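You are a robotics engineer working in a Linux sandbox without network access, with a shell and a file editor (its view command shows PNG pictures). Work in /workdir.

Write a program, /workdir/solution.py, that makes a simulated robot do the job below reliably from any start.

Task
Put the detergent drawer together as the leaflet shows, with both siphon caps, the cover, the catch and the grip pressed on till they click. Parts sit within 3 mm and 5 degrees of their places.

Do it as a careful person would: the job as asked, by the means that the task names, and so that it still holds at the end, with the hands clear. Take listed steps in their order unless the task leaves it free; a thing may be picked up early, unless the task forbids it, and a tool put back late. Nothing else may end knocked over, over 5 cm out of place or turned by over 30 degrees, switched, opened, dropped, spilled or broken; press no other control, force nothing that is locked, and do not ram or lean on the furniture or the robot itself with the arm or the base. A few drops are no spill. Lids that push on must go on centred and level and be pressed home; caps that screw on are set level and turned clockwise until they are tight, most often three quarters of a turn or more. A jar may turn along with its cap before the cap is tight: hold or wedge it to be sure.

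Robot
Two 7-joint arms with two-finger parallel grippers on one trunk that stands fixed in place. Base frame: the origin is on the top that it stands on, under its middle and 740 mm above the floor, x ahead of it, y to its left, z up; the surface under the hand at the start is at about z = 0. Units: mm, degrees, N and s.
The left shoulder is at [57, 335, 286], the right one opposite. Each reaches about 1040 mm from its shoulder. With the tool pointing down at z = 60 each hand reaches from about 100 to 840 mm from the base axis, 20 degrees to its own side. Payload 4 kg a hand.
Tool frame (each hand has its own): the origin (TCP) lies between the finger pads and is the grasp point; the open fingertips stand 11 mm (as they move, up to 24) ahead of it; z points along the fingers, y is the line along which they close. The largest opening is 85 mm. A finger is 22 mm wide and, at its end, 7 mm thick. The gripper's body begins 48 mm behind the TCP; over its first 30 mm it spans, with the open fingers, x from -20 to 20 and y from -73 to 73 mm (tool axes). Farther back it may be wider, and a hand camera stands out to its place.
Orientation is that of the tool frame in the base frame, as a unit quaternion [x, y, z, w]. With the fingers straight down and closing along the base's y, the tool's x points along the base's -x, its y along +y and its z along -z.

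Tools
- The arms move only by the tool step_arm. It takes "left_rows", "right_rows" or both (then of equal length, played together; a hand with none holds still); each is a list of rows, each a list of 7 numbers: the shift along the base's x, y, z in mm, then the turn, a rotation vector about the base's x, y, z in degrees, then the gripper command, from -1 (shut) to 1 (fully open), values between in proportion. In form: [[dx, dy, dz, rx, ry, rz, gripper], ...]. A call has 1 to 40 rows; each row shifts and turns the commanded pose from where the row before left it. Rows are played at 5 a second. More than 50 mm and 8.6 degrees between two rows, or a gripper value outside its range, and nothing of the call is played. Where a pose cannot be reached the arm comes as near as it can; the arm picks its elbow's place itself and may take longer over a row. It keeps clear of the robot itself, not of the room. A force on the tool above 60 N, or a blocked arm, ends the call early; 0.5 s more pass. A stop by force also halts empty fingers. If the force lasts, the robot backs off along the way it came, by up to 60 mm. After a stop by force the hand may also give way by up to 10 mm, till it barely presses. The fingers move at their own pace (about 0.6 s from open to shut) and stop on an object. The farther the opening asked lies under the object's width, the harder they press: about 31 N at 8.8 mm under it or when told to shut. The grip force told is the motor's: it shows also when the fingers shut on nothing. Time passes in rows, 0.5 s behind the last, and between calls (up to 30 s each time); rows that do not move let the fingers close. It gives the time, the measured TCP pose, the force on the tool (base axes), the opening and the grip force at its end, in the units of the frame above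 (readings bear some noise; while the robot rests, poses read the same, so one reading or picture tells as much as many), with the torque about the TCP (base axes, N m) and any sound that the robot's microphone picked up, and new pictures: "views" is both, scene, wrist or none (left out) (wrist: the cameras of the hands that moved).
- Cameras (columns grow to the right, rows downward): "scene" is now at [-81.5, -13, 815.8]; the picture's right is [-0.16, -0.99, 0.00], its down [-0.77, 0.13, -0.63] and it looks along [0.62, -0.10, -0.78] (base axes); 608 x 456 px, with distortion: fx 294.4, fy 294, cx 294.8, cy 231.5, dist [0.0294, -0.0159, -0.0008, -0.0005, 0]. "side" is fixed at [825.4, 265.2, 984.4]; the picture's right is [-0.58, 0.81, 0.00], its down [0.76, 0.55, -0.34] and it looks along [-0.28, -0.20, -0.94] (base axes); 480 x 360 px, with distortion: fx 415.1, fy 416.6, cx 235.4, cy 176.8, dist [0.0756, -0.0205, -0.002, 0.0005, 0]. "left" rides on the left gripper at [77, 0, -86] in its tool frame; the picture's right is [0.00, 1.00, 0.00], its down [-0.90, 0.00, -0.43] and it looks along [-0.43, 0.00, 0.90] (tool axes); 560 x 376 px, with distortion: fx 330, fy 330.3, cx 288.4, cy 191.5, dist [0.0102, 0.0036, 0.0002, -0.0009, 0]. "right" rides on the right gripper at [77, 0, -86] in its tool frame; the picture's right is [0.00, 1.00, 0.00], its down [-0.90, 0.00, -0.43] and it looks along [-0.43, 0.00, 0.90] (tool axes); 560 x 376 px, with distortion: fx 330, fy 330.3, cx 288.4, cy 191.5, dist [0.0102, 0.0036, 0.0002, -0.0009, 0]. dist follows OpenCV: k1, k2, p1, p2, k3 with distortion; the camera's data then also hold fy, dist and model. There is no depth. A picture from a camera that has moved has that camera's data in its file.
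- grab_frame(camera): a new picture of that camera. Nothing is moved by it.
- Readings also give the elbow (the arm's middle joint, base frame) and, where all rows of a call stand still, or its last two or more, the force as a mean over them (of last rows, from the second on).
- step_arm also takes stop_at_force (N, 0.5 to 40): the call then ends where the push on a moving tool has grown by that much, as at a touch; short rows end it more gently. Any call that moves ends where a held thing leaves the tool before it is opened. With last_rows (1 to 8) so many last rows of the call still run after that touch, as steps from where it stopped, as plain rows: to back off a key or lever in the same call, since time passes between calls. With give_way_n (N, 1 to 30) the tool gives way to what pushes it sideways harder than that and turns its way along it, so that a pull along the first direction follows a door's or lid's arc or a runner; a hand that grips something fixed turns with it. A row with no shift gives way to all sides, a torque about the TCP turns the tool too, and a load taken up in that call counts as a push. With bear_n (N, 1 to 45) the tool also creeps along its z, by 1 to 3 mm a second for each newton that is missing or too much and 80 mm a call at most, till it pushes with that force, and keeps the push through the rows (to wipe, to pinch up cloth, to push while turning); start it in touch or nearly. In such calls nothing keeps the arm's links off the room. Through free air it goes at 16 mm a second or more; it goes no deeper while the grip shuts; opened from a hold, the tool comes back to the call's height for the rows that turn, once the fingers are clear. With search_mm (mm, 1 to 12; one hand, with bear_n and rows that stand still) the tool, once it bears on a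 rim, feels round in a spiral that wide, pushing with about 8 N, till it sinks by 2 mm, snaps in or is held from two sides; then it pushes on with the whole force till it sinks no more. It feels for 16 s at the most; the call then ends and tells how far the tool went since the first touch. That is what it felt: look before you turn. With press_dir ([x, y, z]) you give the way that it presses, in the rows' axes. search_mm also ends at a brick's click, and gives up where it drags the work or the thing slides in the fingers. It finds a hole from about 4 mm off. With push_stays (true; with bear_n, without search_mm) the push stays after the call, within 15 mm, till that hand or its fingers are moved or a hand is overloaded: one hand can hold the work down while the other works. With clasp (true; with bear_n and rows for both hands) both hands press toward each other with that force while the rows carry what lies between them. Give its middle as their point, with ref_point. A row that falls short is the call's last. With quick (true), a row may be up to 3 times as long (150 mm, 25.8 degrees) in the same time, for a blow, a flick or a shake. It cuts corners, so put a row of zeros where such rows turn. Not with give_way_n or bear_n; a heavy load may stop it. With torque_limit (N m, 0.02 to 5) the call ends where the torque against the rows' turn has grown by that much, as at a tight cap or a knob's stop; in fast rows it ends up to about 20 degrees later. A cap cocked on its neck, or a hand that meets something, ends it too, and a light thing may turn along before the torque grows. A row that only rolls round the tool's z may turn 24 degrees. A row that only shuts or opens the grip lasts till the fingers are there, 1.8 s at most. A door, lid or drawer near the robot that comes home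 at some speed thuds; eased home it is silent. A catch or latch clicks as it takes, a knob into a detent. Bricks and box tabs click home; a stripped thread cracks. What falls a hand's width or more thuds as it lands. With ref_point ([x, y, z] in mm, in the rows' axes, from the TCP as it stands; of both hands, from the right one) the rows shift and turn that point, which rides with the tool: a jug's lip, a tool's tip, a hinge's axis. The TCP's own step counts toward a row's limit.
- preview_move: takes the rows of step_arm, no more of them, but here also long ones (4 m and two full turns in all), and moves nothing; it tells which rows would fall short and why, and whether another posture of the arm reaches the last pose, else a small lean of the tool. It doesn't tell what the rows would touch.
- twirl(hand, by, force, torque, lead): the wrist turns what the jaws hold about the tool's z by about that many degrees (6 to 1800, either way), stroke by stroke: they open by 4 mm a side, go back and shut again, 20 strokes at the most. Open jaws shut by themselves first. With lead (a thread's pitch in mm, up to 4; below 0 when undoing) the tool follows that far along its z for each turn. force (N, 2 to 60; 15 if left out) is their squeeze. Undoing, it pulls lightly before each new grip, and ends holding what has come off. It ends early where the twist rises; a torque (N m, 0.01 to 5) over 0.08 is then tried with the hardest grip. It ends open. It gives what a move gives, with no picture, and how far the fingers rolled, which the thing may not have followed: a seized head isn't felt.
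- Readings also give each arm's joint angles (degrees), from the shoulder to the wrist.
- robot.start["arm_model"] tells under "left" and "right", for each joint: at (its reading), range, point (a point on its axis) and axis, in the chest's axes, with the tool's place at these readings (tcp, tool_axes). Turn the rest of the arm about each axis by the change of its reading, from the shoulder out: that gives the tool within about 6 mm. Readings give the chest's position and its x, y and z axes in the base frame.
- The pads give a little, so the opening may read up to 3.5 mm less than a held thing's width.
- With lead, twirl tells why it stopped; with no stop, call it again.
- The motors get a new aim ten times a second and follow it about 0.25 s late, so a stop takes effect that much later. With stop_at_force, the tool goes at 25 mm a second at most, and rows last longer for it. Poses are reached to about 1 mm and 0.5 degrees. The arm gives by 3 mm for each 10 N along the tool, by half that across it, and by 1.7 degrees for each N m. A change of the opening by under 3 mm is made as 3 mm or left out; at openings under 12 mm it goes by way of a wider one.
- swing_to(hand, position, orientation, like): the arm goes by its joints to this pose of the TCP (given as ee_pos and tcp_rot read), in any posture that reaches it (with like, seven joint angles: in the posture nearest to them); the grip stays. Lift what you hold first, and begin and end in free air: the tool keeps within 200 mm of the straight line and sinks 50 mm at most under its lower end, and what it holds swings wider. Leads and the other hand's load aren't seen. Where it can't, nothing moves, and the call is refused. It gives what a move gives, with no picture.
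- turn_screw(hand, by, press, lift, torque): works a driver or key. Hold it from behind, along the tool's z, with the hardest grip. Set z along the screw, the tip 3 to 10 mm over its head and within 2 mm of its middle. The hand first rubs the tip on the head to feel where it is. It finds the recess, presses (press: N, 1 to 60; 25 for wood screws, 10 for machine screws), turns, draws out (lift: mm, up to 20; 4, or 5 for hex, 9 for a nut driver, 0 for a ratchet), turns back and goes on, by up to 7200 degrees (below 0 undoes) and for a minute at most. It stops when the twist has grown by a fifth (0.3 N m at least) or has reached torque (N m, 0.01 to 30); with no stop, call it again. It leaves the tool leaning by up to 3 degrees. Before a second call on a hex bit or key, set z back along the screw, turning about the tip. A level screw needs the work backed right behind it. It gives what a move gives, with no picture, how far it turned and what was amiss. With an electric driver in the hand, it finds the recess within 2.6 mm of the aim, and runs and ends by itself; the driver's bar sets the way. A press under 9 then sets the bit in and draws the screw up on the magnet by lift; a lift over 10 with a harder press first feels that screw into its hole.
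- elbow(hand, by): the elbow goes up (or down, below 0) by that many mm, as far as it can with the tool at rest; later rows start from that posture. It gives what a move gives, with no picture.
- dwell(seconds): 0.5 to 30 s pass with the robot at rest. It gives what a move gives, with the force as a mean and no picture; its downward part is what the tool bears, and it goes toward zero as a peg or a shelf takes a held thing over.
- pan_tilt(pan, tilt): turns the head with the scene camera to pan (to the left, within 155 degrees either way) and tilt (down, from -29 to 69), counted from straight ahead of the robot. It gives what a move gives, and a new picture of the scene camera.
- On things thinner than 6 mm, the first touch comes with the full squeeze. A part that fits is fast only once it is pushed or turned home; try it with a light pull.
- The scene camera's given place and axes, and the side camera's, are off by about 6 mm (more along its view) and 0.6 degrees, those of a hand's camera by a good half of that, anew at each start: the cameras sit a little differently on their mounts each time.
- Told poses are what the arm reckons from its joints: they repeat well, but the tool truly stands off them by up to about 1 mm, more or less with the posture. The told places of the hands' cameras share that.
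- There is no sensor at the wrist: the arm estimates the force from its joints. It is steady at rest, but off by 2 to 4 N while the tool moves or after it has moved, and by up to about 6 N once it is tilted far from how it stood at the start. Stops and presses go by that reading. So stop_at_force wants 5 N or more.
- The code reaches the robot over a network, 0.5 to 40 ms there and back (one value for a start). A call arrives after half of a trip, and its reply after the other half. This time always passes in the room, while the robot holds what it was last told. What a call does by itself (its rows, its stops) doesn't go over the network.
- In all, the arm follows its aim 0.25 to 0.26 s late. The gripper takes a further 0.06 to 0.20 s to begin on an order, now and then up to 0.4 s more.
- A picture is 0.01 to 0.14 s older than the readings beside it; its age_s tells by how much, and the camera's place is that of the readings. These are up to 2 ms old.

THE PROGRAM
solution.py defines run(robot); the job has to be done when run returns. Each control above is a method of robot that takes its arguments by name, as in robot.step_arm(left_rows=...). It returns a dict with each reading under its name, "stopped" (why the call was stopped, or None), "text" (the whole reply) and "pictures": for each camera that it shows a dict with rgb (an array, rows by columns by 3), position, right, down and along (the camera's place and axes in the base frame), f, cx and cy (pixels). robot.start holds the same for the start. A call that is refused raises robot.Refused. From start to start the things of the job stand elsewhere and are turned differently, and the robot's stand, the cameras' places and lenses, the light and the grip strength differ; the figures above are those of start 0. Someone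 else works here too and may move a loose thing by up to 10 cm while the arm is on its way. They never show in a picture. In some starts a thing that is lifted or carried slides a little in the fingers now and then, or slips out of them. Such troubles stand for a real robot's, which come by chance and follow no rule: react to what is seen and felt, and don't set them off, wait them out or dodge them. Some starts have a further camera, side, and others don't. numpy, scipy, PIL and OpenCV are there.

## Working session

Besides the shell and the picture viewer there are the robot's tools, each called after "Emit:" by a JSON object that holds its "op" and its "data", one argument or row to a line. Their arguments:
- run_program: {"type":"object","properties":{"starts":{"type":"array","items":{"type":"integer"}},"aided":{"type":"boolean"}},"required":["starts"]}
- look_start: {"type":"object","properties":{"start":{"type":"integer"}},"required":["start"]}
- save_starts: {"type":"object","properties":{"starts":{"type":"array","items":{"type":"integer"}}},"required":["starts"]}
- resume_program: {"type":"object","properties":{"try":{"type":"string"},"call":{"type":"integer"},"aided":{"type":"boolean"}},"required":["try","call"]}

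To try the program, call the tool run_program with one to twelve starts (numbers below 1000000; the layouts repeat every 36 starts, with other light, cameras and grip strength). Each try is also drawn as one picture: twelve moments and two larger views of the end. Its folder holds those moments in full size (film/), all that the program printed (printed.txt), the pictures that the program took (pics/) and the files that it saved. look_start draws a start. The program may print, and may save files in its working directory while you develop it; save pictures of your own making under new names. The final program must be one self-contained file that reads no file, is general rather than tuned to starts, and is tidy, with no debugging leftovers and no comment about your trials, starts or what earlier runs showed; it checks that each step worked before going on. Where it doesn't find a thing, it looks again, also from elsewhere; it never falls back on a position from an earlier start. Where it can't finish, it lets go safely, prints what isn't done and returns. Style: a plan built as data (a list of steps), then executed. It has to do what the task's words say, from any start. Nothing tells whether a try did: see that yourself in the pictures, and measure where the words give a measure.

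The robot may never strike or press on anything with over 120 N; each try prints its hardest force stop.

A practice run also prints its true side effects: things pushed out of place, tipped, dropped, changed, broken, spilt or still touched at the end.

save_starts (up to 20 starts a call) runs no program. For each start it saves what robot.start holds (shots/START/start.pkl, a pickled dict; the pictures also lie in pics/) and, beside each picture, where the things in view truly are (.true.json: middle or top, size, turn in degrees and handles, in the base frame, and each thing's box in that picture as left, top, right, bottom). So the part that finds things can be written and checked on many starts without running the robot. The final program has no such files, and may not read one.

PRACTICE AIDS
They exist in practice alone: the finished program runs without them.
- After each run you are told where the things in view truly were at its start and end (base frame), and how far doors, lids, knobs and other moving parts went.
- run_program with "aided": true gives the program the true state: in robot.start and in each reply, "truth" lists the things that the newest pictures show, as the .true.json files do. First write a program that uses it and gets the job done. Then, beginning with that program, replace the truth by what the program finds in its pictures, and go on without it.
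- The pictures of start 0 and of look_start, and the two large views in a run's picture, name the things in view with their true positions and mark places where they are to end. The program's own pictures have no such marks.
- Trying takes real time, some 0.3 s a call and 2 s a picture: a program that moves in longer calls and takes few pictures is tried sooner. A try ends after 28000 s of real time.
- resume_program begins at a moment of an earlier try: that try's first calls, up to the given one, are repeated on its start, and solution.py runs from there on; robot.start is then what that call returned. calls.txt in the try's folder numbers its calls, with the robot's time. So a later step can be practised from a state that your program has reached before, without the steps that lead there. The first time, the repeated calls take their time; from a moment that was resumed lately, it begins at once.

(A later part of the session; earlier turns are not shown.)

```bash
cd /workdir && cat src/h_job.py
```

```text
# ---------------------------------------------------------------- skills

GOOD = 0.6         # the share of a thing's edges that has to show
FAIR = 0.5         # the same for a part in the hand or in the body
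ATTEMPTS = 9       # how often a step is taken up again
PRESS_FORCES = 18, 27, 36, 45

# The moves along and about the axes that are searched for a thing on the table.
ON_TABLE = np.arange(-12, 12.1, 1), np.arange(-12, 12.1, 1), (-2, 0, 2), [0], [0], np.arange(-4.5, 4.6, 0.75)


def direction(azimuth, tilt):
    """Downward, tilted toward an azimuth."""
    return about_z(azimuth) @ about_y(-tilt) @ (0, 0, -1)


def levelled(kind, T):
    """T turned about the thing's middle into the rest that it is nearest to, if it is near one."""
    for rest in kind.rests:
        for up in (rest[2, :3], -rest[2, :3]):
            if angle(T[2, :3], up) < 3:
                middle = pose(*apply(T, kind.shape.middle))
                return middle @ pose(0, 0, 0, *np.degrees(np.cross(T[:3, :3] @ up, (0, 0, 1)))) @ inverse(middle) @ T
    return T


def flipped(kind, T):
    return T @ pose(*kind.shape.middle) @ pose(rx=180) @ pose(*-kind.shape.middle)


def apart(A, B, point):
    """How far a point of a thing, and by what angle the thing, is moved from pose A to pose B."""
    return norm(apply(A, point) - apply(B, point)), norm(turn_between(A, B))


class Job:
    """The things that the robot can do; each raises Failed if it did not work."""

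    def __init__(self, robot):
        self.rig, scene = Rig(robot), robot.start["pictures"]["scene"]
        self.room = Room(self.rig.arms, View(scene, camera_pose(scene)))
        self.arm = self.rig.arms[0]
        self.things, self.seats, self.avoid = {}, {}, []
        self.body = None
        for arm in self.rig.arms:
            self.view(arm, robot.start["pictures"][arm.name])

    # ------------------------------------------------------------ getting about

    def hand(self, arm):
        """Balls that fill the hand and what it holds, in the tool's frame."""
        if arm.hold:
            return np.vstack([gripper_balls(arm.opening, arm.opening), placed(load_balls(arm.hold.thing.kind), arm.hold.seen)])
        return gripper_balls(max(arm.opening, arm.asked), min(arm.opening, arm.asked))

    def way(self, arm, joints):
        """The postures of a clear way to joints, if need be by way of higher ones; or None."""
        hand, load = self.hand(arm), [arm.hold and arm.hold.thing]
        route = functools.partial(self.room.route, arm, hand=hand, but=load, loaded=bool(arm.hold))
        high, higher = ([arm.chain.lifted(q, height) for q in (arm.joints, joints)] for height in (150, 300))
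        parked = self.room.parked(arm)
        for stops in ([], high, higher, [parked], [high[0], parked, high[1]], [higher[0], parked, higher[1]]):
            if all(arm.chain.slack(q) > 0 and self.room.arm_gap(arm, q, hand, load) > 0 for q in stops):
                legs = list(itertools.takewhile(bool, itertools.starmap(route, itertools.pairwise([arm.joints, *stops, joints]))))
                if len(legs) > len(stops):
                    return sum(legs, [])
        note("no way", arm.joints, joints)  #DBG
        return None

    def travel(self, arm, joints):
        postures = self.way(arm, joints)
        if postures is None:
            raise Failed(f"the {arm.name} arm finds no clear way")
        for posture in postures:
            self.rig.swing(arm, posture)

    def park(self, arm):
        if abs(arm.joints - self.room.parked(arm)).max() > 10:
            self.travel(arm, self.room.parked(arm))

    def go(self, arm, joints, opening=None):
        """Parks the other arm and takes this one to a posture, where it opens to opening."""
        if arm is not self.arm:
            self.park(self.arm)
            self.arm = arm
        if opening is not None and opening < arm.asked:
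            self.rig.set_fingers(arm, opening)
        hold = arm.hold
        try:
            self.travel(arm, joints)
        except Failed:
            if arm.hold is hold:
                self.avoid.append((arm, arm.chain.forward(joints)[0]))
            raise
        if opening is not None:
            self.rig.set_fingers(arm, opening)

    def back_off(self):
        """Raises the working hand out of whatever it is close to."""
        arm = self.arm
        balls = placed(self.hand(arm), arm.tool)
        if min(self.room.gap(balls, [arm.hold and arm.hold.thing]), (balls @ (0, 0, 1, -1)).min()) < 20:
            self.rig.step(arm, raised(arm.tool, 45), 5, 25)

    # ------------------------------------------------------------ looking

    def view(self, arm, picture=None):
        picture = picture or self.rig.picture(arm)
        load = [(arm.hold.thing.kind.shape, arm.tool @ arm.hold.seen)] if arm.hold else []
        view = View(picture, arm.tool @ arm.camera, [(finger_shape(arm.opening), arm.tool), *load])
        if arm.table is None:
            arm.table = commonest_tint(view, self.room.top[::3], self.room.tint)
        view.table = arm.table
        record(view, arm)  #DBG
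        return view

    def look_at(self, target, distances, directions, opening=60):
        """A view of target along the first of directions that a hand can take; a hand with a part looks past it."""
        hold, options = self.arm.hold, []
        camera = NOMINAL_CAMERA @ pose(ry=22 * bool(hold))
        for (k, along), distance, arm in itertools.product(enumerate(directions), distances, [self.arm] if hold else self.rig.arms):
            aim = Rotation.align_vectors([along], [(0, 0, 1)])[0].as_rotvec(degrees=True)
            for roll in range(0, 360, 30):
                tool = pose(*(target - distance * along), *aim) @ pose(rz=roll) @ inverse(camera)
                joints = arm.chain.posture(tool, 0)
                if joints is not None and tilt(tool) < 65:
                    effort = abs(joints - arm.joints).max() / 40 + 2 * SWITCH_COST * (arm is not self.arm) + tilt(tool) / 15
                    effort += max(abs(joints - self.room.parked(arm))[0] - 70, 0) / 8
                    options.append((4 * k + 4 * distances.index(distance) + effort, arm, tool))
        hand = (self.hand(self.arm) if hold else gripper_balls(opening, opening)) + (0, 0, 0, 10)
        for _, arm, tool in sorted(options, key=lambda option: option[0]):
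            postures = not shunned(self.avoid, arm, tool) and self.room.posture(arm, tool, hand, but=[hold and hold.thing])
            if postures and self.way(arm, postures[0]):
                self.go(arm, postures[0], None if hold else opening)
                return self.view(arm)
        raise Failed("no hand can take the view that is needed")

    def look_down(self, target, distance):
        outward = heading(target)
        return self.look_at(target, [distance, 1.25 * distance], [direction(outward + a, t) for a, t in
                                                                  ((0, 0), (0, 15), (180, 15), (0, 30), (180, 30), (0, 45))], 85)

    def scan(self, offset=0):
        """Views of the whole table within reach."""
        views = []
        for u, w in ((190, 150), (190, -130), (470, -130), (750, -130), (750, 150), (470, 150)):
            with contextlib.suppress(Failed):
                views.append(self.look_down((u + offset) * self.room.along + (w + offset / 2) * self.room.across, 480 - abs(offset)))
        if not views:
            raise Failed("no hand can look at the table")
        return views

    def with_riders(self, thing):
        """A thing, and all that moves with it."""
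        if thing.kind is STAND:
            return [thing] + [part for part in self.things.values() if part.kind in (COMB, FLAP) and part not in self.seats]
        return [thing, *self.seats] if thing is self.body else [thing]

    def detect(self, thing, views, centre, extent, rests):
        """The best fit of a thing at rest in views, among the others whose places are known; or None."""
        left_out = self.with_riders(thing) + [t for t in self.room.things if t.astray]
        others = [t for t in self.room.things if t not in left_out and t.pose is not None]
        among, fits = self.room.shapes(left_out), []
        riders = [(part.kind.shape, seat.pose) for part, seat in self.seats.items() if thing is self.body]
        if thing.kind in (COMB, FLAP):
            fits += [settle(thing.kind, self.things["stand"].pose @ pose(x, 0, 5), views, among) for x in (-25, 25)]
            rests = [rest for rest in rests if rest[2, 2] < 0.9]
        fits += search(thing.kind, rests, views, centre, extent, among, self.room.edges, riders)
        fits = [f for f in fits if f.support > GOOD and not any(
            t.kind.shape.distance(apply(inverse(t.pose) @ f.pose, thing.kind.shape.middle[None]))[0] < 2 for t in others)]
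        note("detect", thing.name, [(round(float(f.support), 2), int(f.score), apply(f.pose, thing.kind.shape.middle).round()) for f in sorted(fits, key=lambda f: -f.score)][:3])  #DBG
        return max(fits, key=lambda f: f.score, default=None)

    def survey(self, wanted):
        """Parks the arms, then finds each of the wanted things (name, kind, how it lies) and what else is in the way."""
        for arm in self.rig.arms:
            self.rig.swing(arm, self.room.parked(arm))
        for name, kind, _ in wanted:
            self.things[name] = Thing(name, kind)
        self.room.things += self.things.values()
        self.body, views = self.things["body"], []
        for offset in (0, 90, -90):
            views += self.scan(offset)
            for name, kind, rest in wanted:
                thing = self.things[name]
                if thing.pose is None and (kind not in (COMB, FLAP) or self.things["stand"].pose is not None):
                    found = self.detect(thing, views, 480 * self.room.along, 560, kind.rests if offset else [kind.rests[rest]])
                    thing.pose = found and levelled(kind, found.pose)
            missing = [name for name, thing in self.things.items() if thing.pose is None]
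            if not missing:
                break
        else:
            raise Failed("not found: " + ", ".join(missing))
        self.room.walls = [max(self.room.walls, key=lambda wall: wall[0] @ self.things["leaflet"].middle)]
        self.room.map_clutter(views)
        self.sight(self.body, self.look_down(self.body.middle, 300))
        overlay(views, self.room.shapes(), self.room)  #DBG

    def find_resting(self, thing, views, extent):
        """The fit of a thing that rests on the table or in the stand, or None."""
        if thing.kind in (COMB, FLAP):
            stand = self.things["stand"]
            found = self.detect(stand, views, stand.middle * (1, 1, 0), 130, STAND.rests)
            stand.pose = found.pose if found and found.support > 0.8 else stand.pose
        found = self.detect(thing, views, thing.middle * (1, 1, 0), extent, thing.kind.rests)
        overlay(views, [(thing.kind.shape, found.pose)] if found else [])  #DBG
        return found

    def find_tumbled(self, thing, centre):
        """The fit of a part that lies anyhow near centre, from views on all sides; or None."""
        views, target = [], np.r_[centre[:2], 30]
        for azimuth, lean in ((0, 0), (0, 22), (120, 22), (240, 22)):
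            with contextlib.suppress(Failed):
                views.append(self.look_at(target, [240, 300], [direction(azimuth + aside, lean) for aside in (0, 30, -30)], 85))
                self.shows_body(views[-1])
        if len(views) < 2:
            return None
        resting = self.find_resting(thing, views, 200)
        fits = search_tumbled(thing.kind, views, target, self.room.shapes([thing]), [thing.pose])
        note("tumbled", [(round(float(f.support), 2), int(f.score), apply(f.pose, thing.kind.shape.middle).round(), round(angle(f.pose[:3, 2], (0, 0, 1)))) for f in fits])  #DBG
        tell(thing, target, self.room)  #DBG
        found = max((f for f in fits if f.support > FAIR), key=lambda f: f.score, default=None)
        thing.tumbled = bool(found) and not (resting and resting.score > 0.75 * found.score)
        overlay(views, [(thing.kind.shape, found.pose)] if thing.tumbled else [])  #DBG
        return found if thing.tumbled else resting

    def relocate(self, thing):
        """Finds a thing that is no longer where it was: near by, among others, then anywhere."""
        near = [lambda: self.find_resting(thing, [self.view(self.arm)], 130),
                lambda: self.find_resting(thing, [self.look_down(thing.middle * (1, 1, 0), 330)], 220)]
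        among = [functools.partial(self.find_tumbled, thing, t.middle) for t in (thing, self.body) if thing is not self.body]
        anywhere = [lambda offset=offset: self.find_resting(thing, self.scan(offset), 700) for offset in (0, 90)]
        thing.misses, thing.tumbled = thing.misses + 1, False
        for look in near * (thing.misses < 2) + among[:1] + anywhere[:1] + among[1:] + anywhere[1:]:
            with contextlib.suppress(Failed):
                if found := look():
                    self.put(thing, found.pose if thing.tumbled else levelled(thing.kind, found.pose))
                    thing.astray = thing.socket_seen = False
                    return
        raise Failed(f"the {thing.name} is nowhere to be seen")

    def put(self, thing, T):
        """Notes where a thing is, and with the body all that has been fitted to it."""
        thing.pose = T
        for part, seat in self.seats.items():
            part.pose = self.body.pose @ seat.pose

    def miss(self, thing, why="is not where it was"):
        """Notes that a thing has to be looked for; gives the failure."""
        thing.astray = True
        return Failed(f"the {thing.name} {why}")

    def sight(self, thing, view):
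        """Corrects the pose of a thing at rest, and tells its sides or ends apart where the view shows them."""
        kind, among = thing.kind, self.room.shapes([thing])
        found = settle(kind, thing.pose, [view], among)
        note("sight", thing.name, round(found.support, 2), int(found.length), (found.pose - thing.pose)[:3, 3], turn_between(thing.pose, found.pose))  #DBG
        if kind.turns == 1:
            turned = settle(kind, spun(thing.pose, kind.shape, 180), [view], among)
            note("  turned", turned.support, int(turned.length))  #DBG
            found = turned if turned.support > found.support + 0.04 else found
        overlay([view], [(kind.shape, found.pose)])  #DBG
        if found.support < GOOD:
            raise self.miss(thing)
        self.put(thing, levelled(kind, found.pose))
        for T in (thing.pose, flipped(kind, thing.pose)) * bool(kind.socket):
            darkness = hollow(kind, T, view, among)
            if darkness is not None:
                note("hole", darkness)  #DBG
                thing.pose, thing.socket_seen = T if darkness > 0.25 else flipped(kind, T), True

    def find_socket(self, thing):
        """Looks at an end of a part that lies on its side, to tell which one has the socket; tells if it could."""
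< truncated lines 276-297 >
... change))  #DBG
        if found.support < FAIR:
            return False
        hold.thing.pose, hold.seen = found.pose, inverse(arm.tool) @ found.pose
        if max(apart(inverse(hold.settled), inverse(hold.seen), pinch)) > 3:
            hold.settled = hold.seen
        hold.poor |= norm(turn_between(hold.taken, hold.seen)) > 12 and hold.thing.kind not in (COMB, FLAP)
        return True

    def shows_body(self, view):
        """Corrects the body's pose, if view shows it near where it was."""
        body, shape = self.body, BODY.shape
        found = fit_widely(shape, body.pose, view, (3, 3, 1.5, 0.4, 0.4, 2), body.pose @ pose(*shape.middle), ON_TABLE, self.room.shapes([body]))
        note("measure", round(found.support, 2), int(found.length), (found.pose - body.pose)[:3, 3], turn_between(body.pose, found.pose))  #DBG
        overlay([view], [(shape, found.pose)] + [(a.hold.thing.kind.shape, a.hold.thing.pose) for a in self.rig.arms if a.hold])  #DBG
        if found.support < GOOD or found.length < 300:
            return False
        self.put(body, found.pose)
        body.misses = 0
        return True

    def measure_body(self, view):
        if not self.shows_body(view):
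            raise self.miss(self.body)

    # ------------------------------------------------------------ handling

    def take(self, thing, move):
        arm, grasp, planned = move.arm, move.grasp, thing.pose
        self.go(arm, move.take.back, grasp.opening)
        if not (thing.tumbled or grasp.makeshift):
            self.sight(thing, self.view(arm))
        if max(apart(planned, thing.pose, thing.kind.shape.middle)) > 9:
            raise Failed(f"the {thing.name} lies otherwise than planned")
        goal = thing.pose @ grasp.tool
        stopped = (self.rig.step(arm, goal @ pose(z=-30), *(3, 10) if thing.tumbled else ())
                   or self.rig.step(arm, goal @ pose(z=-8), 5, 10) or self.rig.step(arm, goal, 2, 10))
        there = not stopped or norm((arm.tool - goal)[:3, 3]) < 2.5
        if there:
            self.rig.set_fingers(arm, 0)
        note("gripped", arm.opening, grasp.width, (inverse(goal) @ arm.tool)[:3, 3], arm.force)  #DBG
        least, most = (2, grasp.opening - 2) if grasp.makeshift else (max(grasp.width - 4, 1), grasp.width + 2.5)
        if not (there and least < arm.opening < most):
            self.let_go(arm, grasp.opening - arm.opening)
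            raise self.miss(thing, "was not gripped")
        taken = shifted(inverse(grasp.tool), (inverse(arm.tool) @ goal)[:3, 3] * (1, 0, 1))
        arm.hold = Hold(thing, arm.opening, heading(-arm.tool[2, [2, 0]]), taken, taken, taken, poor=grasp.makeshift)
        self.rig.step(arm, raised(arm.tool, 20), 5, 20)
        self.rig.step(arm, raised(goal, LIFT), *(5, 20) if thing.tumbled else ())
        thing.misses, thing.tumbled = 0, False
        arm.hold.image = self.view(arm).image

    def let_go(self, arm, spread):
        arm.hold = None
        self.rig.set_fingers(arm, min(arm.opening + spread, 85))
        self.rig.step(arm, arm.tool @ pose(z=-APPROACH), 10)

    def set_down(self, arm, target):
        thing, poor = arm.hold.thing, arm.hold.poor
        for height in (50, 30):
            seen = self.measure_hold(arm, self.view(arm))
            goal = target @ inverse(arm.hold.seen)
            self.rig.step(arm, raised(goal, height if not seen else 25))
            if seen:
                break
        stopped = self.rig.step(arm, raised(goal, 7), 3, 8)
        if stopped and seen:
            self.avoid.append((arm, goal))
            raise Failed(f"something is in the way of the {thing.name}")
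        if not stopped:
            self.rig.step(arm, raised(goal, -5), 1, 5)
        note("set down", (arm.tool - goal)[:3, 3], arm.force)  #DBG
        self.let_go(arm, SPREAD)
        thing.pose, thing.astray = target, poor or not seen

    def line_up(self, arm, place, mouth):
        """Brings the held part just above its guide, looking and correcting; gives the tool's pose for the seat."""
        hold = arm.hold
        for look in range(5):
            view = self.view(arm)
            seen = self.measure_hold(arm, view)
            self.measure_body(view)
            if hold.poor:
                raise Failed(f"the {hold.thing.name} has slid in the fingers")
            target = self.body.pose @ place
            goal, off = target @ inverse(hold.seen), norm((inverse(target) @ hold.thing.pose)[:2, 3])
            note("off", off)  #DBG
            self.rig.step(arm, shifted(goal, (mouth + (25 + 15 * (look % 2) if not seen else 5 if look else 12)) * target[:3, 2]), 8)
            if seen and look and off < 1.5:
                return goal
        hold.poor = True
        raise Failed(f"the {hold.thing.name} could not be lined up")

    def elbow_room(self, thing, place):
        """The least shift of the body that lets a part come down beside it, clear of its neighbours; None if there is no need."""
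        def gap(kind, T, shift):
            balls = np.insert(kind.shape.points, 3, 0, 1)
            return self.room.gap(placed(balls, shifted(self.body.pose @ T, shift)), [thing, *self.with_riders(self.body)])

        for shift in sorted(itertools.product(range(-28, 29, 4), range(-28, 29, 4), [0]), key=lambda s: np.hypot(s[0], 1.5 * s[1])):
            shift = self.body.pose[:3, :3] @ shift
            if gap(thing.kind, place, shift) > 6 and gap(BODY, pose(), shift) > min(gap(BODY, pose(), 0) - 1, 4):
                return shift if shift.any() else None
        return None

    def insert(self, arm, seat, target):
        """Lowers the held part into its guide, feeling for it where it stands on the rim, and lets go.

        Where the part would come down on a neighbour, it draws the body aside once it is in its guide.
        """
        thing, place = arm.hold.thing, inverse(self.body.pose) @ target

        def height():
            return (arm.tool - goal)[2, 3]

        for _ in range(3):
            goal = self.line_up(arm, place, seat.mouth)
            aside = self.elbow_room(thing, place) if seat.overhangs else None
            self.rig.step(arm, shifted(goal, (-20 if aside is None else 25) * self.body.pose[:3, 2]), 1.5, 8)
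            note("pushed", (arm.tool - goal)[:3, 3], arm.force, self.rig.clicks, aside)  #DBG
            if height() > seat.entered:
                self.rig.bear(arm, 12, search_mm=4)
                note("searched", (arm.tool - goal)[:3, 3], arm.force, self.rig.clicks)  #DBG
            if aside is not None and height() < seat.entered:
                self.rig.step(arm, raised(arm.tool, 25 - height()), 3)
                self.rig.step(arm, shifted(arm.tool, aside), 2, 15)
                self.put(self.body, shifted(self.body.pose, aside))
                self.rig.step(arm, raised(arm.tool, -40), 1.5, 8)
                note("drawn", (arm.tool - goal)[:3, 3], arm.force)  #DBG
            if seat.loose + 3 < height() < seat.entered:
                self.rig.bear(arm, 12)
                note("borne", (arm.tool - goal)[:3, 3], arm.force, self.rig.clicks)  #DBG
            left_at = height()
            if left_at < seat.entered:
                arm.hold, self.seats[thing] = None, seat
                self.put(self.body, self.body.pose)
                self.let_go(arm, 0.6 * SPREAD)
                return left_at
            self.rig.step(arm, raised(arm.tool, 25), 5)
        arm.hold.poor = True
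        raise Failed(f"the {thing.name} does not go in")

    def press(self, thing, forces):
        """Presses on the middle of a part's top with the closed fingertips, harder till it clicks; gives its height over the seat."""
        top = apply(thing.pose, (0, 0, thing.kind.shape.high[2]))
        options = []
        for arm, yaw, lean in itertools.product(self.rig.arms, range(0, 360, 15), (0, 10, -10, 20, -20, 30, -30)):
            tool = pose(*top, rz=yaw) @ pose(ry=180 + lean) @ pose(10 * np.sign(lean), 0, -fingertip(0))
            cost = reach_cost(arm, tool[None])[0] + (lean / 5) ** 2 + norm(turn_between(arm.tool, tool)) / 30 + 20 * (arm is not self.arm)
            options += [(cost, arm, tool)] * bool(cost < np.inf)
        for _, arm, tool in sorted(options, key=lambda option: option[0]):
            postures = not shunned(self.avoid, arm, tool) and self.room.posture(arm, tool, gripper_balls(0, 0), [raised(tool, 55)], [thing])
            if postures:
                break
        else:
            raise Failed(f"no hand can press on the {thing.name}")
        self.go(arm, postures[1], 0)
        planned, clicks = thing.pose, self.rig.clicks
        self.measure_body(self.view(arm))
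        tool = thing.pose @ inverse(planned) @ tool
        self.rig.step(arm, raised(tool, 40))
        if self.rig.step(arm, raised(tool, 8), 3, 6) or self.rig.step(arm, raised(tool, -8), 1.5, 6):
            note("touched", (arm.tool - tool)[:3, 3], arm.force, self.rig.clicks)  #DBG
            for force in forces:
                if self.rig.clicks == clicks and (force == forces[0] or (arm.tool - tool)[2, 3] < 6):
                    self.rig.bear(arm, force)
                    note("pressed", force, (arm.tool - tool)[:3, 3], arm.force, self.rig.clicks)  #DBG
        height = (arm.tool - tool)[2, 3]
        self.rig.step(arm, raised(tool, 55), 10)
        return height

    def in_seat(self, thing):
        """Whether the part shows in its seat, from here or from above."""
        for look in (lambda: self.view(self.arm), lambda: self.look_down(thing.middle, 220)):
            view = look()
            self.measure_body(view)
            found = fit(thing.kind.shape, thing.pose, [view], (1, 1, 0.3, 0.5, 0.5, 1), reaches=(5, 3, 2), among=self.room.shapes([thing]))
            note("check", found.support, int(found.length), (inverse(thing.pose) @ found.pose)[:3, 3], turn_between(thing.pose, found.pose))  #DBG
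            overlay([view], [(thing.kind.shape, found.pose)])  #DBG
            shift, turn = apart(thing.pose, found.pose, thing.kind.shape.middle)
            if found.support > FAIR and shift < 3 and turn < 5:
                return True
        return False

    def height_in_guide(self, thing, seat):
        """How high a loose part stands in its guide; None if it is not in it."""
        for turn in np.arange(0, 360, 360 / thing.kind.turns):
            for T in (thing.pose, flipped(thing.kind, thing.pose)) if thing.kind.socket else (thing.pose,):
                local = inverse(self.body.pose @ seat.pose @ pose(rz=turn)) @ T
                if norm(local[:2, 3]) < 3 and -3 < local[2, 3] < seat.entered and norm(turn_between(pose(), local)) < 10:
                    return local[2, 3]
        return None

    def next_move(self, thing, seat):
        """The next carry of a part; one that lies badly is first taken anyhow to a free spot."""
        def planner(choices):
            return Planner(self.room, thing, choices, self.body, seat, self.arm, self.avoid)

        known = self.arm.hold or thing.socket_seen or not thing.kind.socket
        known = known or not thing.tumbled and (abs(thing.pose[2, 2]) > 0.7 or self.find_socket(thing))
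        move = known and planner(grasps(thing.kind)).next_move()
        if not move and not self.arm.hold and (choices := makeshift_grasps(thing, self.room, len(self.avoid) + thing.misses)):
            move = planner(choices).put_away()
        if not move:
            raise Failed(f"the {thing.name} can be put nowhere") if self.arm.hold else self.miss(thing, "cannot be gripped as it lies")
        note("MOVE", thing.name, move.arm.name, round(tilt(thing.pose @ move.grasp.tool)), round(tilt(move.target @ move.grasp.tool)), move.grasp.width, move.grasp.opening, move.grasp.makeshift, move.seated, move.target[:3, 3])  #DBG
        return move

    def carry(self, thing, seat):
        """Takes a part one move nearer to its seat; gives the height at which it was let go there."""
        move = self.next_move(thing, seat)
        if move.take:
            self.take(thing, move)
        self.go(move.arm, move.leave.up)
        return self.insert(move.arm, seat, move.target) if move.seated else self.set_down(move.arm, move.target)

    def press_home(self, thing, height, clicks):
        """Presses a part that is in its guide till it has clicked, or stands at its height if it has no catch."""
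        if not self.seats[thing].click:
            if height > 2.5:
                height = self.press(thing, PRESS_FORCES[:1])
            return abs(height) < 5 and self.in_seat(thing)
        for _ in range(3):
            if self.rig.clicks == clicks:
                height = self.press(thing, PRESS_FORCES)
            if self.rig.clicks > clicks:
                return True
            self.avoid.append((self.arm, self.arm.tool))
            if not self.in_seat(thing):
                return False
        print(f"The {thing.name} is in its seat and was pressed with {PRESS_FORCES[-1]} N, but no click was heard.")
        return True

    def mount(self, name, seat):
        """Brings a part to its seat and presses it home."""
        thing, clicks, height, refusals = self.things[name], self.rig.clicks, 0, 0
        self.avoid = []
        for attempt in range(ATTEMPTS):
            try:
                if attempt:
                    self.back_off()
                for _ in range(5):
                    for other in self.things.values():
                        if other.astray:
                            self.relocate(other)
                    if thing in self.seats:
                        break
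                    if not self.arm.hold and refusals < 2 and (height := self.height_in_guide(thing, seat)) is not None:
                        thing.tumbled, self.seats[thing] = False, seat
                        self.put(self.body, self.body.pose)
                        break
                    height = self.carry(thing, seat)
                else:
                    raise Failed(f"the {name} has not got to its seat")
                if self.press_home(thing, height, clicks):
                    return
                del self.seats[thing]
                thing.misses, refusals = thing.misses + 1, refusals + 1
                raise self.miss(thing, "is not home")
            except Failed as failure:
                note("TROUBLE", failure)  #DBG
                if attempt == ATTEMPTS - 1:
                    raise

    def clear_hands(self):
        """Puts down what is still held, and parks the arms."""
        self.avoid = []
        for _ in range(ATTEMPTS):
            with contextlib.suppress(Failed):
                self.back_off()
                if self.arm.hold:
                    self.arm.hold.poor = True
                    self.carry(self.arm.hold.thing, Seat(pose(), 0, 0))
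                for arm in self.rig.arms:
                    self.park(arm)
                return
```

```bash
cd /workdir && sed -n 274,300p src/h_job.py; cat src/i_plan.py src/f_room.py src/e_rig.py; cat dev/t30.py
```

```text
    def find_socket(self, thing):
        """Looks at an end of a part that lies on its side, to tell which one has the socket; tells if it could."""
        directions, among = [], self.room.shapes([thing])
        for (lean, aside), end in itertools.product(((45, 0), (36, 0), (45, 25), (45, -25)), (thing.pose, flipped(thing.kind, thing.pose))):
            along = direction(heading(end[:3, 2]) + aside, lean)
            directions += [along] * (not hidden(among, thing.middle - 170 * along, end[None, :3, 3], 4)[0])
        try:
            view = self.look_at(thing.middle, [150, 190], directions)
        except Failed:
            return False
        self.sight(thing, view)
        return thing.socket_seen

    def measure_hold(self, arm, view):
        """Finds how the part sits in the fingers, by the edges that have come along since the last look; tells if it has."""
        hold, steady = arm.hold, View(view.lens, view.pose, view.own[:1])
        steady.earlier, hold.image = [hold.image], view.image
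        pinch, downs = np.array([0, 0, fingertip(arm.opening) - 8]), (hold.down, heading(-arm.tool[2, [2, 0]]))
        aside = round(1 + 12 * np.sin(np.radians(np.ptp(downs) / 2)))
        slides = range(-aside, aside + 1), [0], np.arange(-3, 21.1, 1.5), [0], np.arange(-21, 21.1, 1.5), [0]
        found = fit_widely(hold.thing.kind.shape, arm.tool @ hold.settled, steady, (0.25, 0.1, 0.6, 0.15, 0.3, 0.15),
                           arm.tool @ pose(*pinch, ry=np.mean(downs)), slides)
        change = inverse(pose(*pinch)) @ inverse(arm.tool) @ found.pose @ inverse(hold.taken) @ pose(*pinch)  #DBG
        note("in hand", round(found.support, 2), int(found.length), arm.opening, change[:3, 3], turn_between(np.eye(4), change))  #DBG
        if found.support < FAIR:
            return False
        hold.thing.pose, hold.seen = found.pose, inverse(arm.tool) @ found.pose


# ---------------------------------------------------------------- the plan

# What stands on the table, and in which of its rests; each is looked for among the ones before it.
THINGS = [("leaflet", LEAFLET, 0), ("body", BODY, 0), ("stand", STAND, 0), ("liquid flap", FLAP, 0), ("powder comb", COMB, 0),
          ("softener cover", COVER, 0), ("front panel", PANEL, 0), ("release catch", CATCH, 0), ("first siphon cap", CAP, 1),
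          ("second siphon cap", CAP, 1), ("grip", GRIP, 0)]

# The leaflet's steps, in its order.
PLAN = [
    (Job.survey, THINGS),
    (Job.mount, "powder comb", Seat(pose(-70, -31.5, 4), mouth=46, loose=6)),
    (Job.mount, "liquid flap", Seat(pose(45, -31.5, 4), mouth=46, loose=6)),
    (Job.mount, "first siphon cap", Seat(pose(-88, 31.5, 4), mouth=32, loose=16, click=True)),
    (Job.mount, "second siphon cap", Seat(pose(-32, 31.5, 4), mouth=32, loose=16, click=True)),
    (Job.mount, "softener cover", Seat(pose(-60, 31.5, 45.5), mouth=4.5, loose=1, click=True)),
    (Job.mount, "release catch", Seat(pose(60, 31.5, 40), mouth=12, loose=3, click=True)),
    (Job.mount, "front panel", Seat(pose(135.5, 0, 1), mouth=49, loose=1, overhangs=True)),
    (Job.mount, "grip", Seat(pose(135.5, 0, 71), mouth=10, loose=3, click=True)),
    (Job.clear_hands,),
]


def run(robot):
    job = Job(robot)
    for number, (skill, *arguments) in enumerate(PLAN):
        try:
            skill(job, *arguments)
        except Failed as failure:
            left = [step[1] for step in PLAN[number:] if step[0] is Job.mount]
            print(f"Stopped, as {failure}.  Not fitted: {', '.join(left) or 'nothing'}.")
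            job.clear_hands()
            return


# ---------------------------------------------------------------- the room, and ways through it

CELL = 5.0
GROUND = np.stack(np.broadcast_arrays(np.arange(-300, 1201, CELL), np.arange(-900, 1101, CELL)[:, None], 0.0), -1)
CLUTTER_HEIGHT = 45
WANTED_MARGIN = 20


def placed(balls, T):
    return np.c_[apply(T, balls[:, :3]), balls[:, 3]]


def gap_between(balls, others):
    return (norm(balls[:, None, :3] - others[:, :3]) - balls[:, 3:] - others[:, 3]).min()


def bare_table(view):
    """The cells of GROUND where view shows the table top; its seams are bridged."""
    return cv2.morphologyEx(view.sample(view.bare() * view.open, GROUND), cv2.MORPH_CLOSE, np.ones((3, 3))) > 0.5


def table_axes(top):
    """The directions along and across a long table, from points on it: its long edges run straight."""
    turns = np.array([about_z(a) for a in np.arange(-90, 90, 0.5)])
    across = top @ turns[:, :, 1].T
    low, high = across.min(0), across.max(0)
    at_edge = ((across < low + 25) | (across > high - 25)).sum(0)
    return turns[(at_edge * (high - low < 1.2 * (high - low).min())).argmax()].T[:2]


class Room:
    """What the arms have to keep clear of: the table, walls along it, the things on it and each other."""

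    def __init__(self, arms, scene):
        self.arms = arms
        self.things = [Thing("trunk", TRUNK, pose())] + [Thing("column", COLUMN, pose(*arm.chain.shoulder[:2])) for arm in arms]
        self.from_clutter = np.full(GROUND.shape[:2], 1e3)
        radius = norm(GROUND)
        scene.table = commonest_tint(scene, GROUND[(radius > 120) & (radius < 380)])
        self.tint, wide = scene.table, GROUND * 1.7
        self.top = wide[ndimage.binary_opening(scene.sample(scene.bare(), wide) > 0.5, iterations=3)]
        self.along, self.across = table_axes(self.top)
        self.edges = [(side, (self.top @ side).max()) for side in (self.across, -self.across)]
        self.walls = [(side, max(offset - 35, *(arm.chain.shoulder @ side + 70 for arm in arms))) for side, offset in self.edges]

    def shapes(self, but=()):
        return [(t.kind.shape, t.pose) for t in self.things if t.pose is not None and t not in but]

    def map_clutter(self, views):
        """Marks what is neither bare table nor a known thing."""
        seen = np.any([view.sample(view.past(self.shapes()), GROUND) > 0.9 for view in views], 0)
        clutter = ndimage.binary_opening(seen & ~np.any([bare_table(view) for view in views], 0), np.ones((3, 3)))
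        self.from_clutter = CELL * (ndimage.distance_transform_edt(~clutter) - 0.5)

    def gap(self, balls, but=()):
        """How near the balls come to anything but the table top and the arms; 40 at the most."""
        centres, radii = balls[:, :3], balls[:, 3]
        cells = np.rint((centres[:, :2] - GROUND[0, 0, :2]) / CELL).astype(int).clip(0, np.array(GROUND.shape[1::-1]) - 1)
        gaps = [40, (np.maximum(self.from_clutter[cells[:, 1], cells[:, 0]], centres[:, 2] - CLUTTER_HEIGHT) - radii).min()]
        gaps += [(offset - centres @ side - radii).min() for side, offset in self.walls]
        for thing in self.things:
            if thing.pose is not None and thing not in but:
                shape, local = thing.kind.shape, (centres - thing.pose[:3, 3]) @ thing.pose[:3, :3]
                near = np.maximum(shape.low - local, local - shape.high).max(1) - radii < 40
                if near.any():
                    gaps.append((shape.distance(local[near]) - radii[near]).min() - thing.kind.berth)
        return min(gaps)

    def parked(self, arm):
        """A posture high above the work, close to the arm's own shoulder."""
        return np.array([heading(self.along), 0, 0, 52, 0, 102, 90]) * arm.chain.signs

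    def arm_gap(self, arm, joints, hand, but=()):
        """How near the arm and the balls in its hand come to anything, the other arm being parked."""
        other = self.arms[arm is self.arms[0]]
        other_tool, other_links = other.links(self.parked(other))
        other_links = np.vstack([other_links, placed(np.array([[0, 0, -30, 75], [25, 0, -130, 90]]), other_tool)])
        tool, links = arm.links(joints)
        hand = placed(hand, tool)
        bulky = hand[hand[:, 3] > 10]
        return min(self.gap(np.vstack([links[2:], hand]), but), gap_between(np.vstack([links, bulky]), other_links) - 15,
                   gap_between(bulky, links[:5]) - 10, (np.vstack([links, bulky]) @ (0, 0, 1, -1)).min() - 3)

    def posture(self, arm, tool, hand, also=(), but=()):
        """Joints for tool, and for each pose in also as reached from there, all clear and within range; or None."""
        best = None
        for swivel in (0, 20, -20, 40, -40, 60, -60):
            joints = arm.chain.posture(tool, swivel)
            if joints is None or arm.chain.ease(joints) < 4:
                continue
            joints = arm.chain.follow(joints, tool, 2, keep=2)
            postures = [joints] + [arm.chain.follow(joints, T, 4) for T in also]
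            slack = min(map(arm.chain.ease, postures))
            if slack > (best[0] + 3 if best else 5) and all(self.arm_gap(arm, q, hand, but) > 1.5 for q in postures):
                best = slack, postures
                if slack > 14:
                    break

    def sweep(self, arm, first, last, lift, straight):
        """Postures from first to last, the tool raised by lift on the way; it goes straight, or as the joints swing it."""
        start, end = (arm.chain.forward(q)[0][:3, 3] for q in (first, last))
        count = int(max(abs(last - first).max() / 6, norm(end - start) / 15, lift / 6, 1)) + 1
        postures = [first]
        for share in np.arange(1, count) / count:
            joints, place = first + share * (last - first), start + share * (end - start)
            place[2] += lift * min(1, 5 * share, 5 - 5 * share)
            if not straight:
                swung = arm.chain.forward(joints)[0][:3, 3]
                place = np.r_[swung[:2], max(swung[2], place[2])]
            postures.append(arm.chain.brought(joints, place))
        return postures + [last]

    def route(self, arm, first, last, hand, but=(), loaded=False):
        """The postures of a clear way from first to last, or None; a load goes straight and low if it can."""
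        def hand_gap(joints):
            balls = placed(hand, arm.chain.forward(joints)[0])
            return min(self.gap(balls, but), (balls @ (0, 0, 1, -1)).min())

        def room_for_arm(joints):
            return min(self.arm_gap(arm, joints, hand, but), 5 * arm.chain.slack(joints))

        least, start, end = min(1, room_for_arm(first), room_for_arm(last)) - 1, hand_gap(first) - 1.5, hand_gap(last) - 1.5
        best = 0, None
        for straight, lift in itertools.product((loaded, not loaded), (0, 30, 60, 100, 160, 240)):
            postures = self.sweep(arm, first, last, lift, straight)
            margin = WANTED_MARGIN
            for k, joints in enumerate(postures[1:-1], 1):
                gap = hand_gap(joints)
                if gap < min(start + 3 * k, end + 3 * (len(postures) - 1 - k)):
                    margin = min(margin, gap)
                if margin <= best[0] or room_for_arm(joints) < least:
                    break
            else:
                best = margin + 4, postures
                if best[0] >= WANTED_MARGIN:
                    break
        return best[1] and thinned(arm.chain, best[1], np.clip(best[0] / 2, 3, 8))


def thinned(chain, postures, tolerance):
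    """The few postures between which plain joint moves stay near the way that all of them make (elbow and wrist less so)."""
    def marks(joints):
        tool, points, _ = chain.forward(joints)
        return tool[:3, 3], points[3] / 2, points[5] / 2

    places, kept, first = [marks(q) for q in postures], [], 0
    while first < len(postures) - 1:
        last = first + 1
        for end in range(first + 2, len(postures)):
            between = np.linspace(postures[first], postures[end], end - first + 1)
            stray = np.array([marks(q) for q in between[1:-1]]) - places[first + 1:end]
            if norm(stray).max() > tolerance or abs(postures[end] - postures[first]).max() > 100:
                break
            last = end
        kept.append(postures[last])
        first = last
    return kept


# ---------------------------------------------------------------- the robot

@dataclass
class Hold:
    """A part in the fingers, with its pose in the tool's frame as taken, after its last slide, and as last seen.

    It slides the way that it is pulled; down is that way's angle about the tool's y when it was taken.
    """
    thing: Thing
    width: float
    down: float
    taken: np.ndarray
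    settled: np.ndarray
    seen: np.ndarray
    image: np.ndarray = None
    poor: bool = False


class Arm:
    """One arm: its readings, its camera's calibration, and what it holds."""

    def __init__(self, name, start):
        chest = pose(*start["chest position"])
        chest[:3, :3] = np.array(start["chest axes"]).T
        self.name, self.chain = name, Chain(start["arm_model"][name], chest)
        self.asked, self.hold = 85.0, None
        self.read(start)
        self.camera, self.table = calibrate(start["pictures"][name], self.opening), None

    def read(self, reply):
        self.joints = np.array(reply[self.name + "_joint angles"], float)
        self.opening = float(reply[self.name + "_grip_width"])
        self.force = np.array(reply[self.name + "_ft_force"], float)
        self.tool = pose(*reply[self.name + "_ee_pos"])
        self.tool[:3, :3] = Rotation.from_quat(reply[self.name + "_tcp_rot"]).as_matrix()

    def links(self, joints):
        """The tool's pose, and balls that fill the upper arm (the first five), the forearm and the wrist."""
        tool, points, _ = self.chain.forward(joints)
        shoulder, elbow, wrist = points[1::2]
        centres = np.vstack([np.linspace(shoulder, elbow, 6)[1:], np.linspace(elbow, wrist, 6)[1:],
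                             np.linspace(wrist, apply(tool, (0, 0, -200)), 3)[1:]])
        return tool, np.c_[centres, np.full(len(centres), 52.0)]


class Rig:
    """The robot's calls.  Each move notices when a held part is gone."""

    def __init__(self, robot):
        self.robot = robot
        self.arms = [Arm(name, robot.start) for name in ("left", "right")]
        self.clicks = 0

    def listen(self, reply):
        self.clicks += any(sound in str(reply.get("heard")) for sound in ("snap", "click"))
        return reply

    def call(self, tool, **arguments):
        reply = self.listen(getattr(self.robot, tool)(**arguments))
        trace(tool, reply)  #DBG
        for arm in self.arms:
            arm.read(reply)
        for arm in self.arms:
            if arm.hold:
                thing = arm.hold.thing
                thing.pose = arm.tool @ arm.hold.seen
                if arm.opening < min(0.5 * arm.hold.width, 3) or "left the" in str(reply["stopped"]):
                    arm.hold, thing.astray = None, True
                    raise Failed(f"the {thing.name} has left the fingers")
        return reply

    def step(self, arm, goal, pace=20.0, touch=None):
        """Moves the tool straight to goal by pace mm a row, or till it meets a push of touch N; tells whether it was stopped."""
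        shift, turn = goal[:3, 3] - arm.tool[:3, 3], turn_between(arm.tool, goal)
        count = int(np.clip(np.ceil(max(norm(shift) / pace, norm(turn) / 5)), 1, 40))
        rows = [[*(shift / count).tolist(), *(turn / count).tolist(), float(arm.asked / 42.5 - 1)]] * count
        return bool(self.call("step_arm", **{arm.name + "_rows": rows}, **({"stop_at_force": touch} if touch else {}))["stopped"])

    def bear(self, arm, force, **options):
        """Pushes straight down with so many newtons."""
        rows = [[0, 0, 0, 0, 0, 0, arm.asked / 42.5 - 1]] * 8
        return self.call("step_arm", **{arm.name + "_rows": rows}, bear_n=force, press_dir=[0, 0, -1], **options)

    def swing(self, arm, joints, start=None):
        """Moves the joints to a posture, in shorter swings where a long one is refused."""
        start, goal = arm.joints if start is None else start, arm.chain.forward(joints)[0]
        try:
            self.call("swing_to", hand=arm.name, position=goal[:3, 3].tolist(), like=joints.tolist(),
                      orientation=Rotation.from_matrix(goal[:3, :3]).as_quat().tolist())
        except self.robot.Refused:
            note("refused", start, joints)  #DBG
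            if abs(joints - start).max() < 10:
                self.step(arm, goal, 5, 15)
            else:
                self.swing(arm, (start + joints) / 2, start)
                self.swing(arm, joints, (start + joints) / 2)
        if norm(arm.tool[:3, 3] - goal[:3, 3]) > 8 or norm(turn_between(arm.tool, goal)) > 4:
            raise Failed(f"the {arm.name} arm did not get there")

    def set_fingers(self, arm, opening):
        if opening != arm.asked:
            arm.asked = opening
            self.step(arm, arm.tool)

    def picture(self, arm):
        """A picture from the hand's camera, which also tells the tool's turn more finely than the readings do."""
        self.call("dwell", seconds=0.5)
        picture = self.listen(self.robot.grab_frame(camera=arm.name))["pictures"][arm.name]
        arm.tool[:3, :3] = (camera_pose(picture) @ inverse(NOMINAL_CAMERA))[:3, :3]
        return picture
exec(open('/workdir/dev/t15.py').read().split("if __name__")[0])
job=loadroom('20.17')
for arm in job.rig.arms: arm.joints=job.room.parked(arm); arm.tool=arm.chain.forward(arm.joints)[0]
th=job.things['release catch']; print(th.pose[:3,3])
t=time.time(); ch=makeshift_grasps(th,job.room,0); print(len(ch),time.time()-t)
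for g in ch[:6]:
    T=th.pose@g.tool; print(round(g.cost,1),round(g.width,1),round(g.opening,1),T[:3,2],T[:3,1],[reach_cost(a,T[None]) for a in job.rig.arms])
P=Planner(job.room,th,grasps(CATCH),job.body,PLAN[6][2],job.arm,[])
for arm in job.rig.arms:
    c=P.guess(arm,th.pose)+P.costs; o=np.argsort(c)[:np.isfinite(c).sum()]; print(arm.name,arm.chain.shoulder,len(o)); n=0
    for g in o[np.sort(np.unique(P.groups[o],return_index=True)[1])]:
        tool=th.pose@P.tools[g]; hand=gripper_balls(38,24); gap=job.room.gap(np.vstack([placed(hand,tool@pose(z=-d)) for d in (0,20,40)]),[th])
        if gap>1.5:
            qs=[arm.chain.posture(tool,s) for s in (0,20,-20,40,-40,60,-60)]; n+=1
            if n<12: print(round(c[g],1),tool[:3,2],round(gap,1),[q is not None and (round(arm.chain.ease(q)),round(job.room.arm_gap(arm,q,hand,[th]))) for q in qs],round(job.room.gap(placed(hand,raised(tool,75)),[th])), bool(P.stance(arm,th.pose,g,False)))
    print(n)
```

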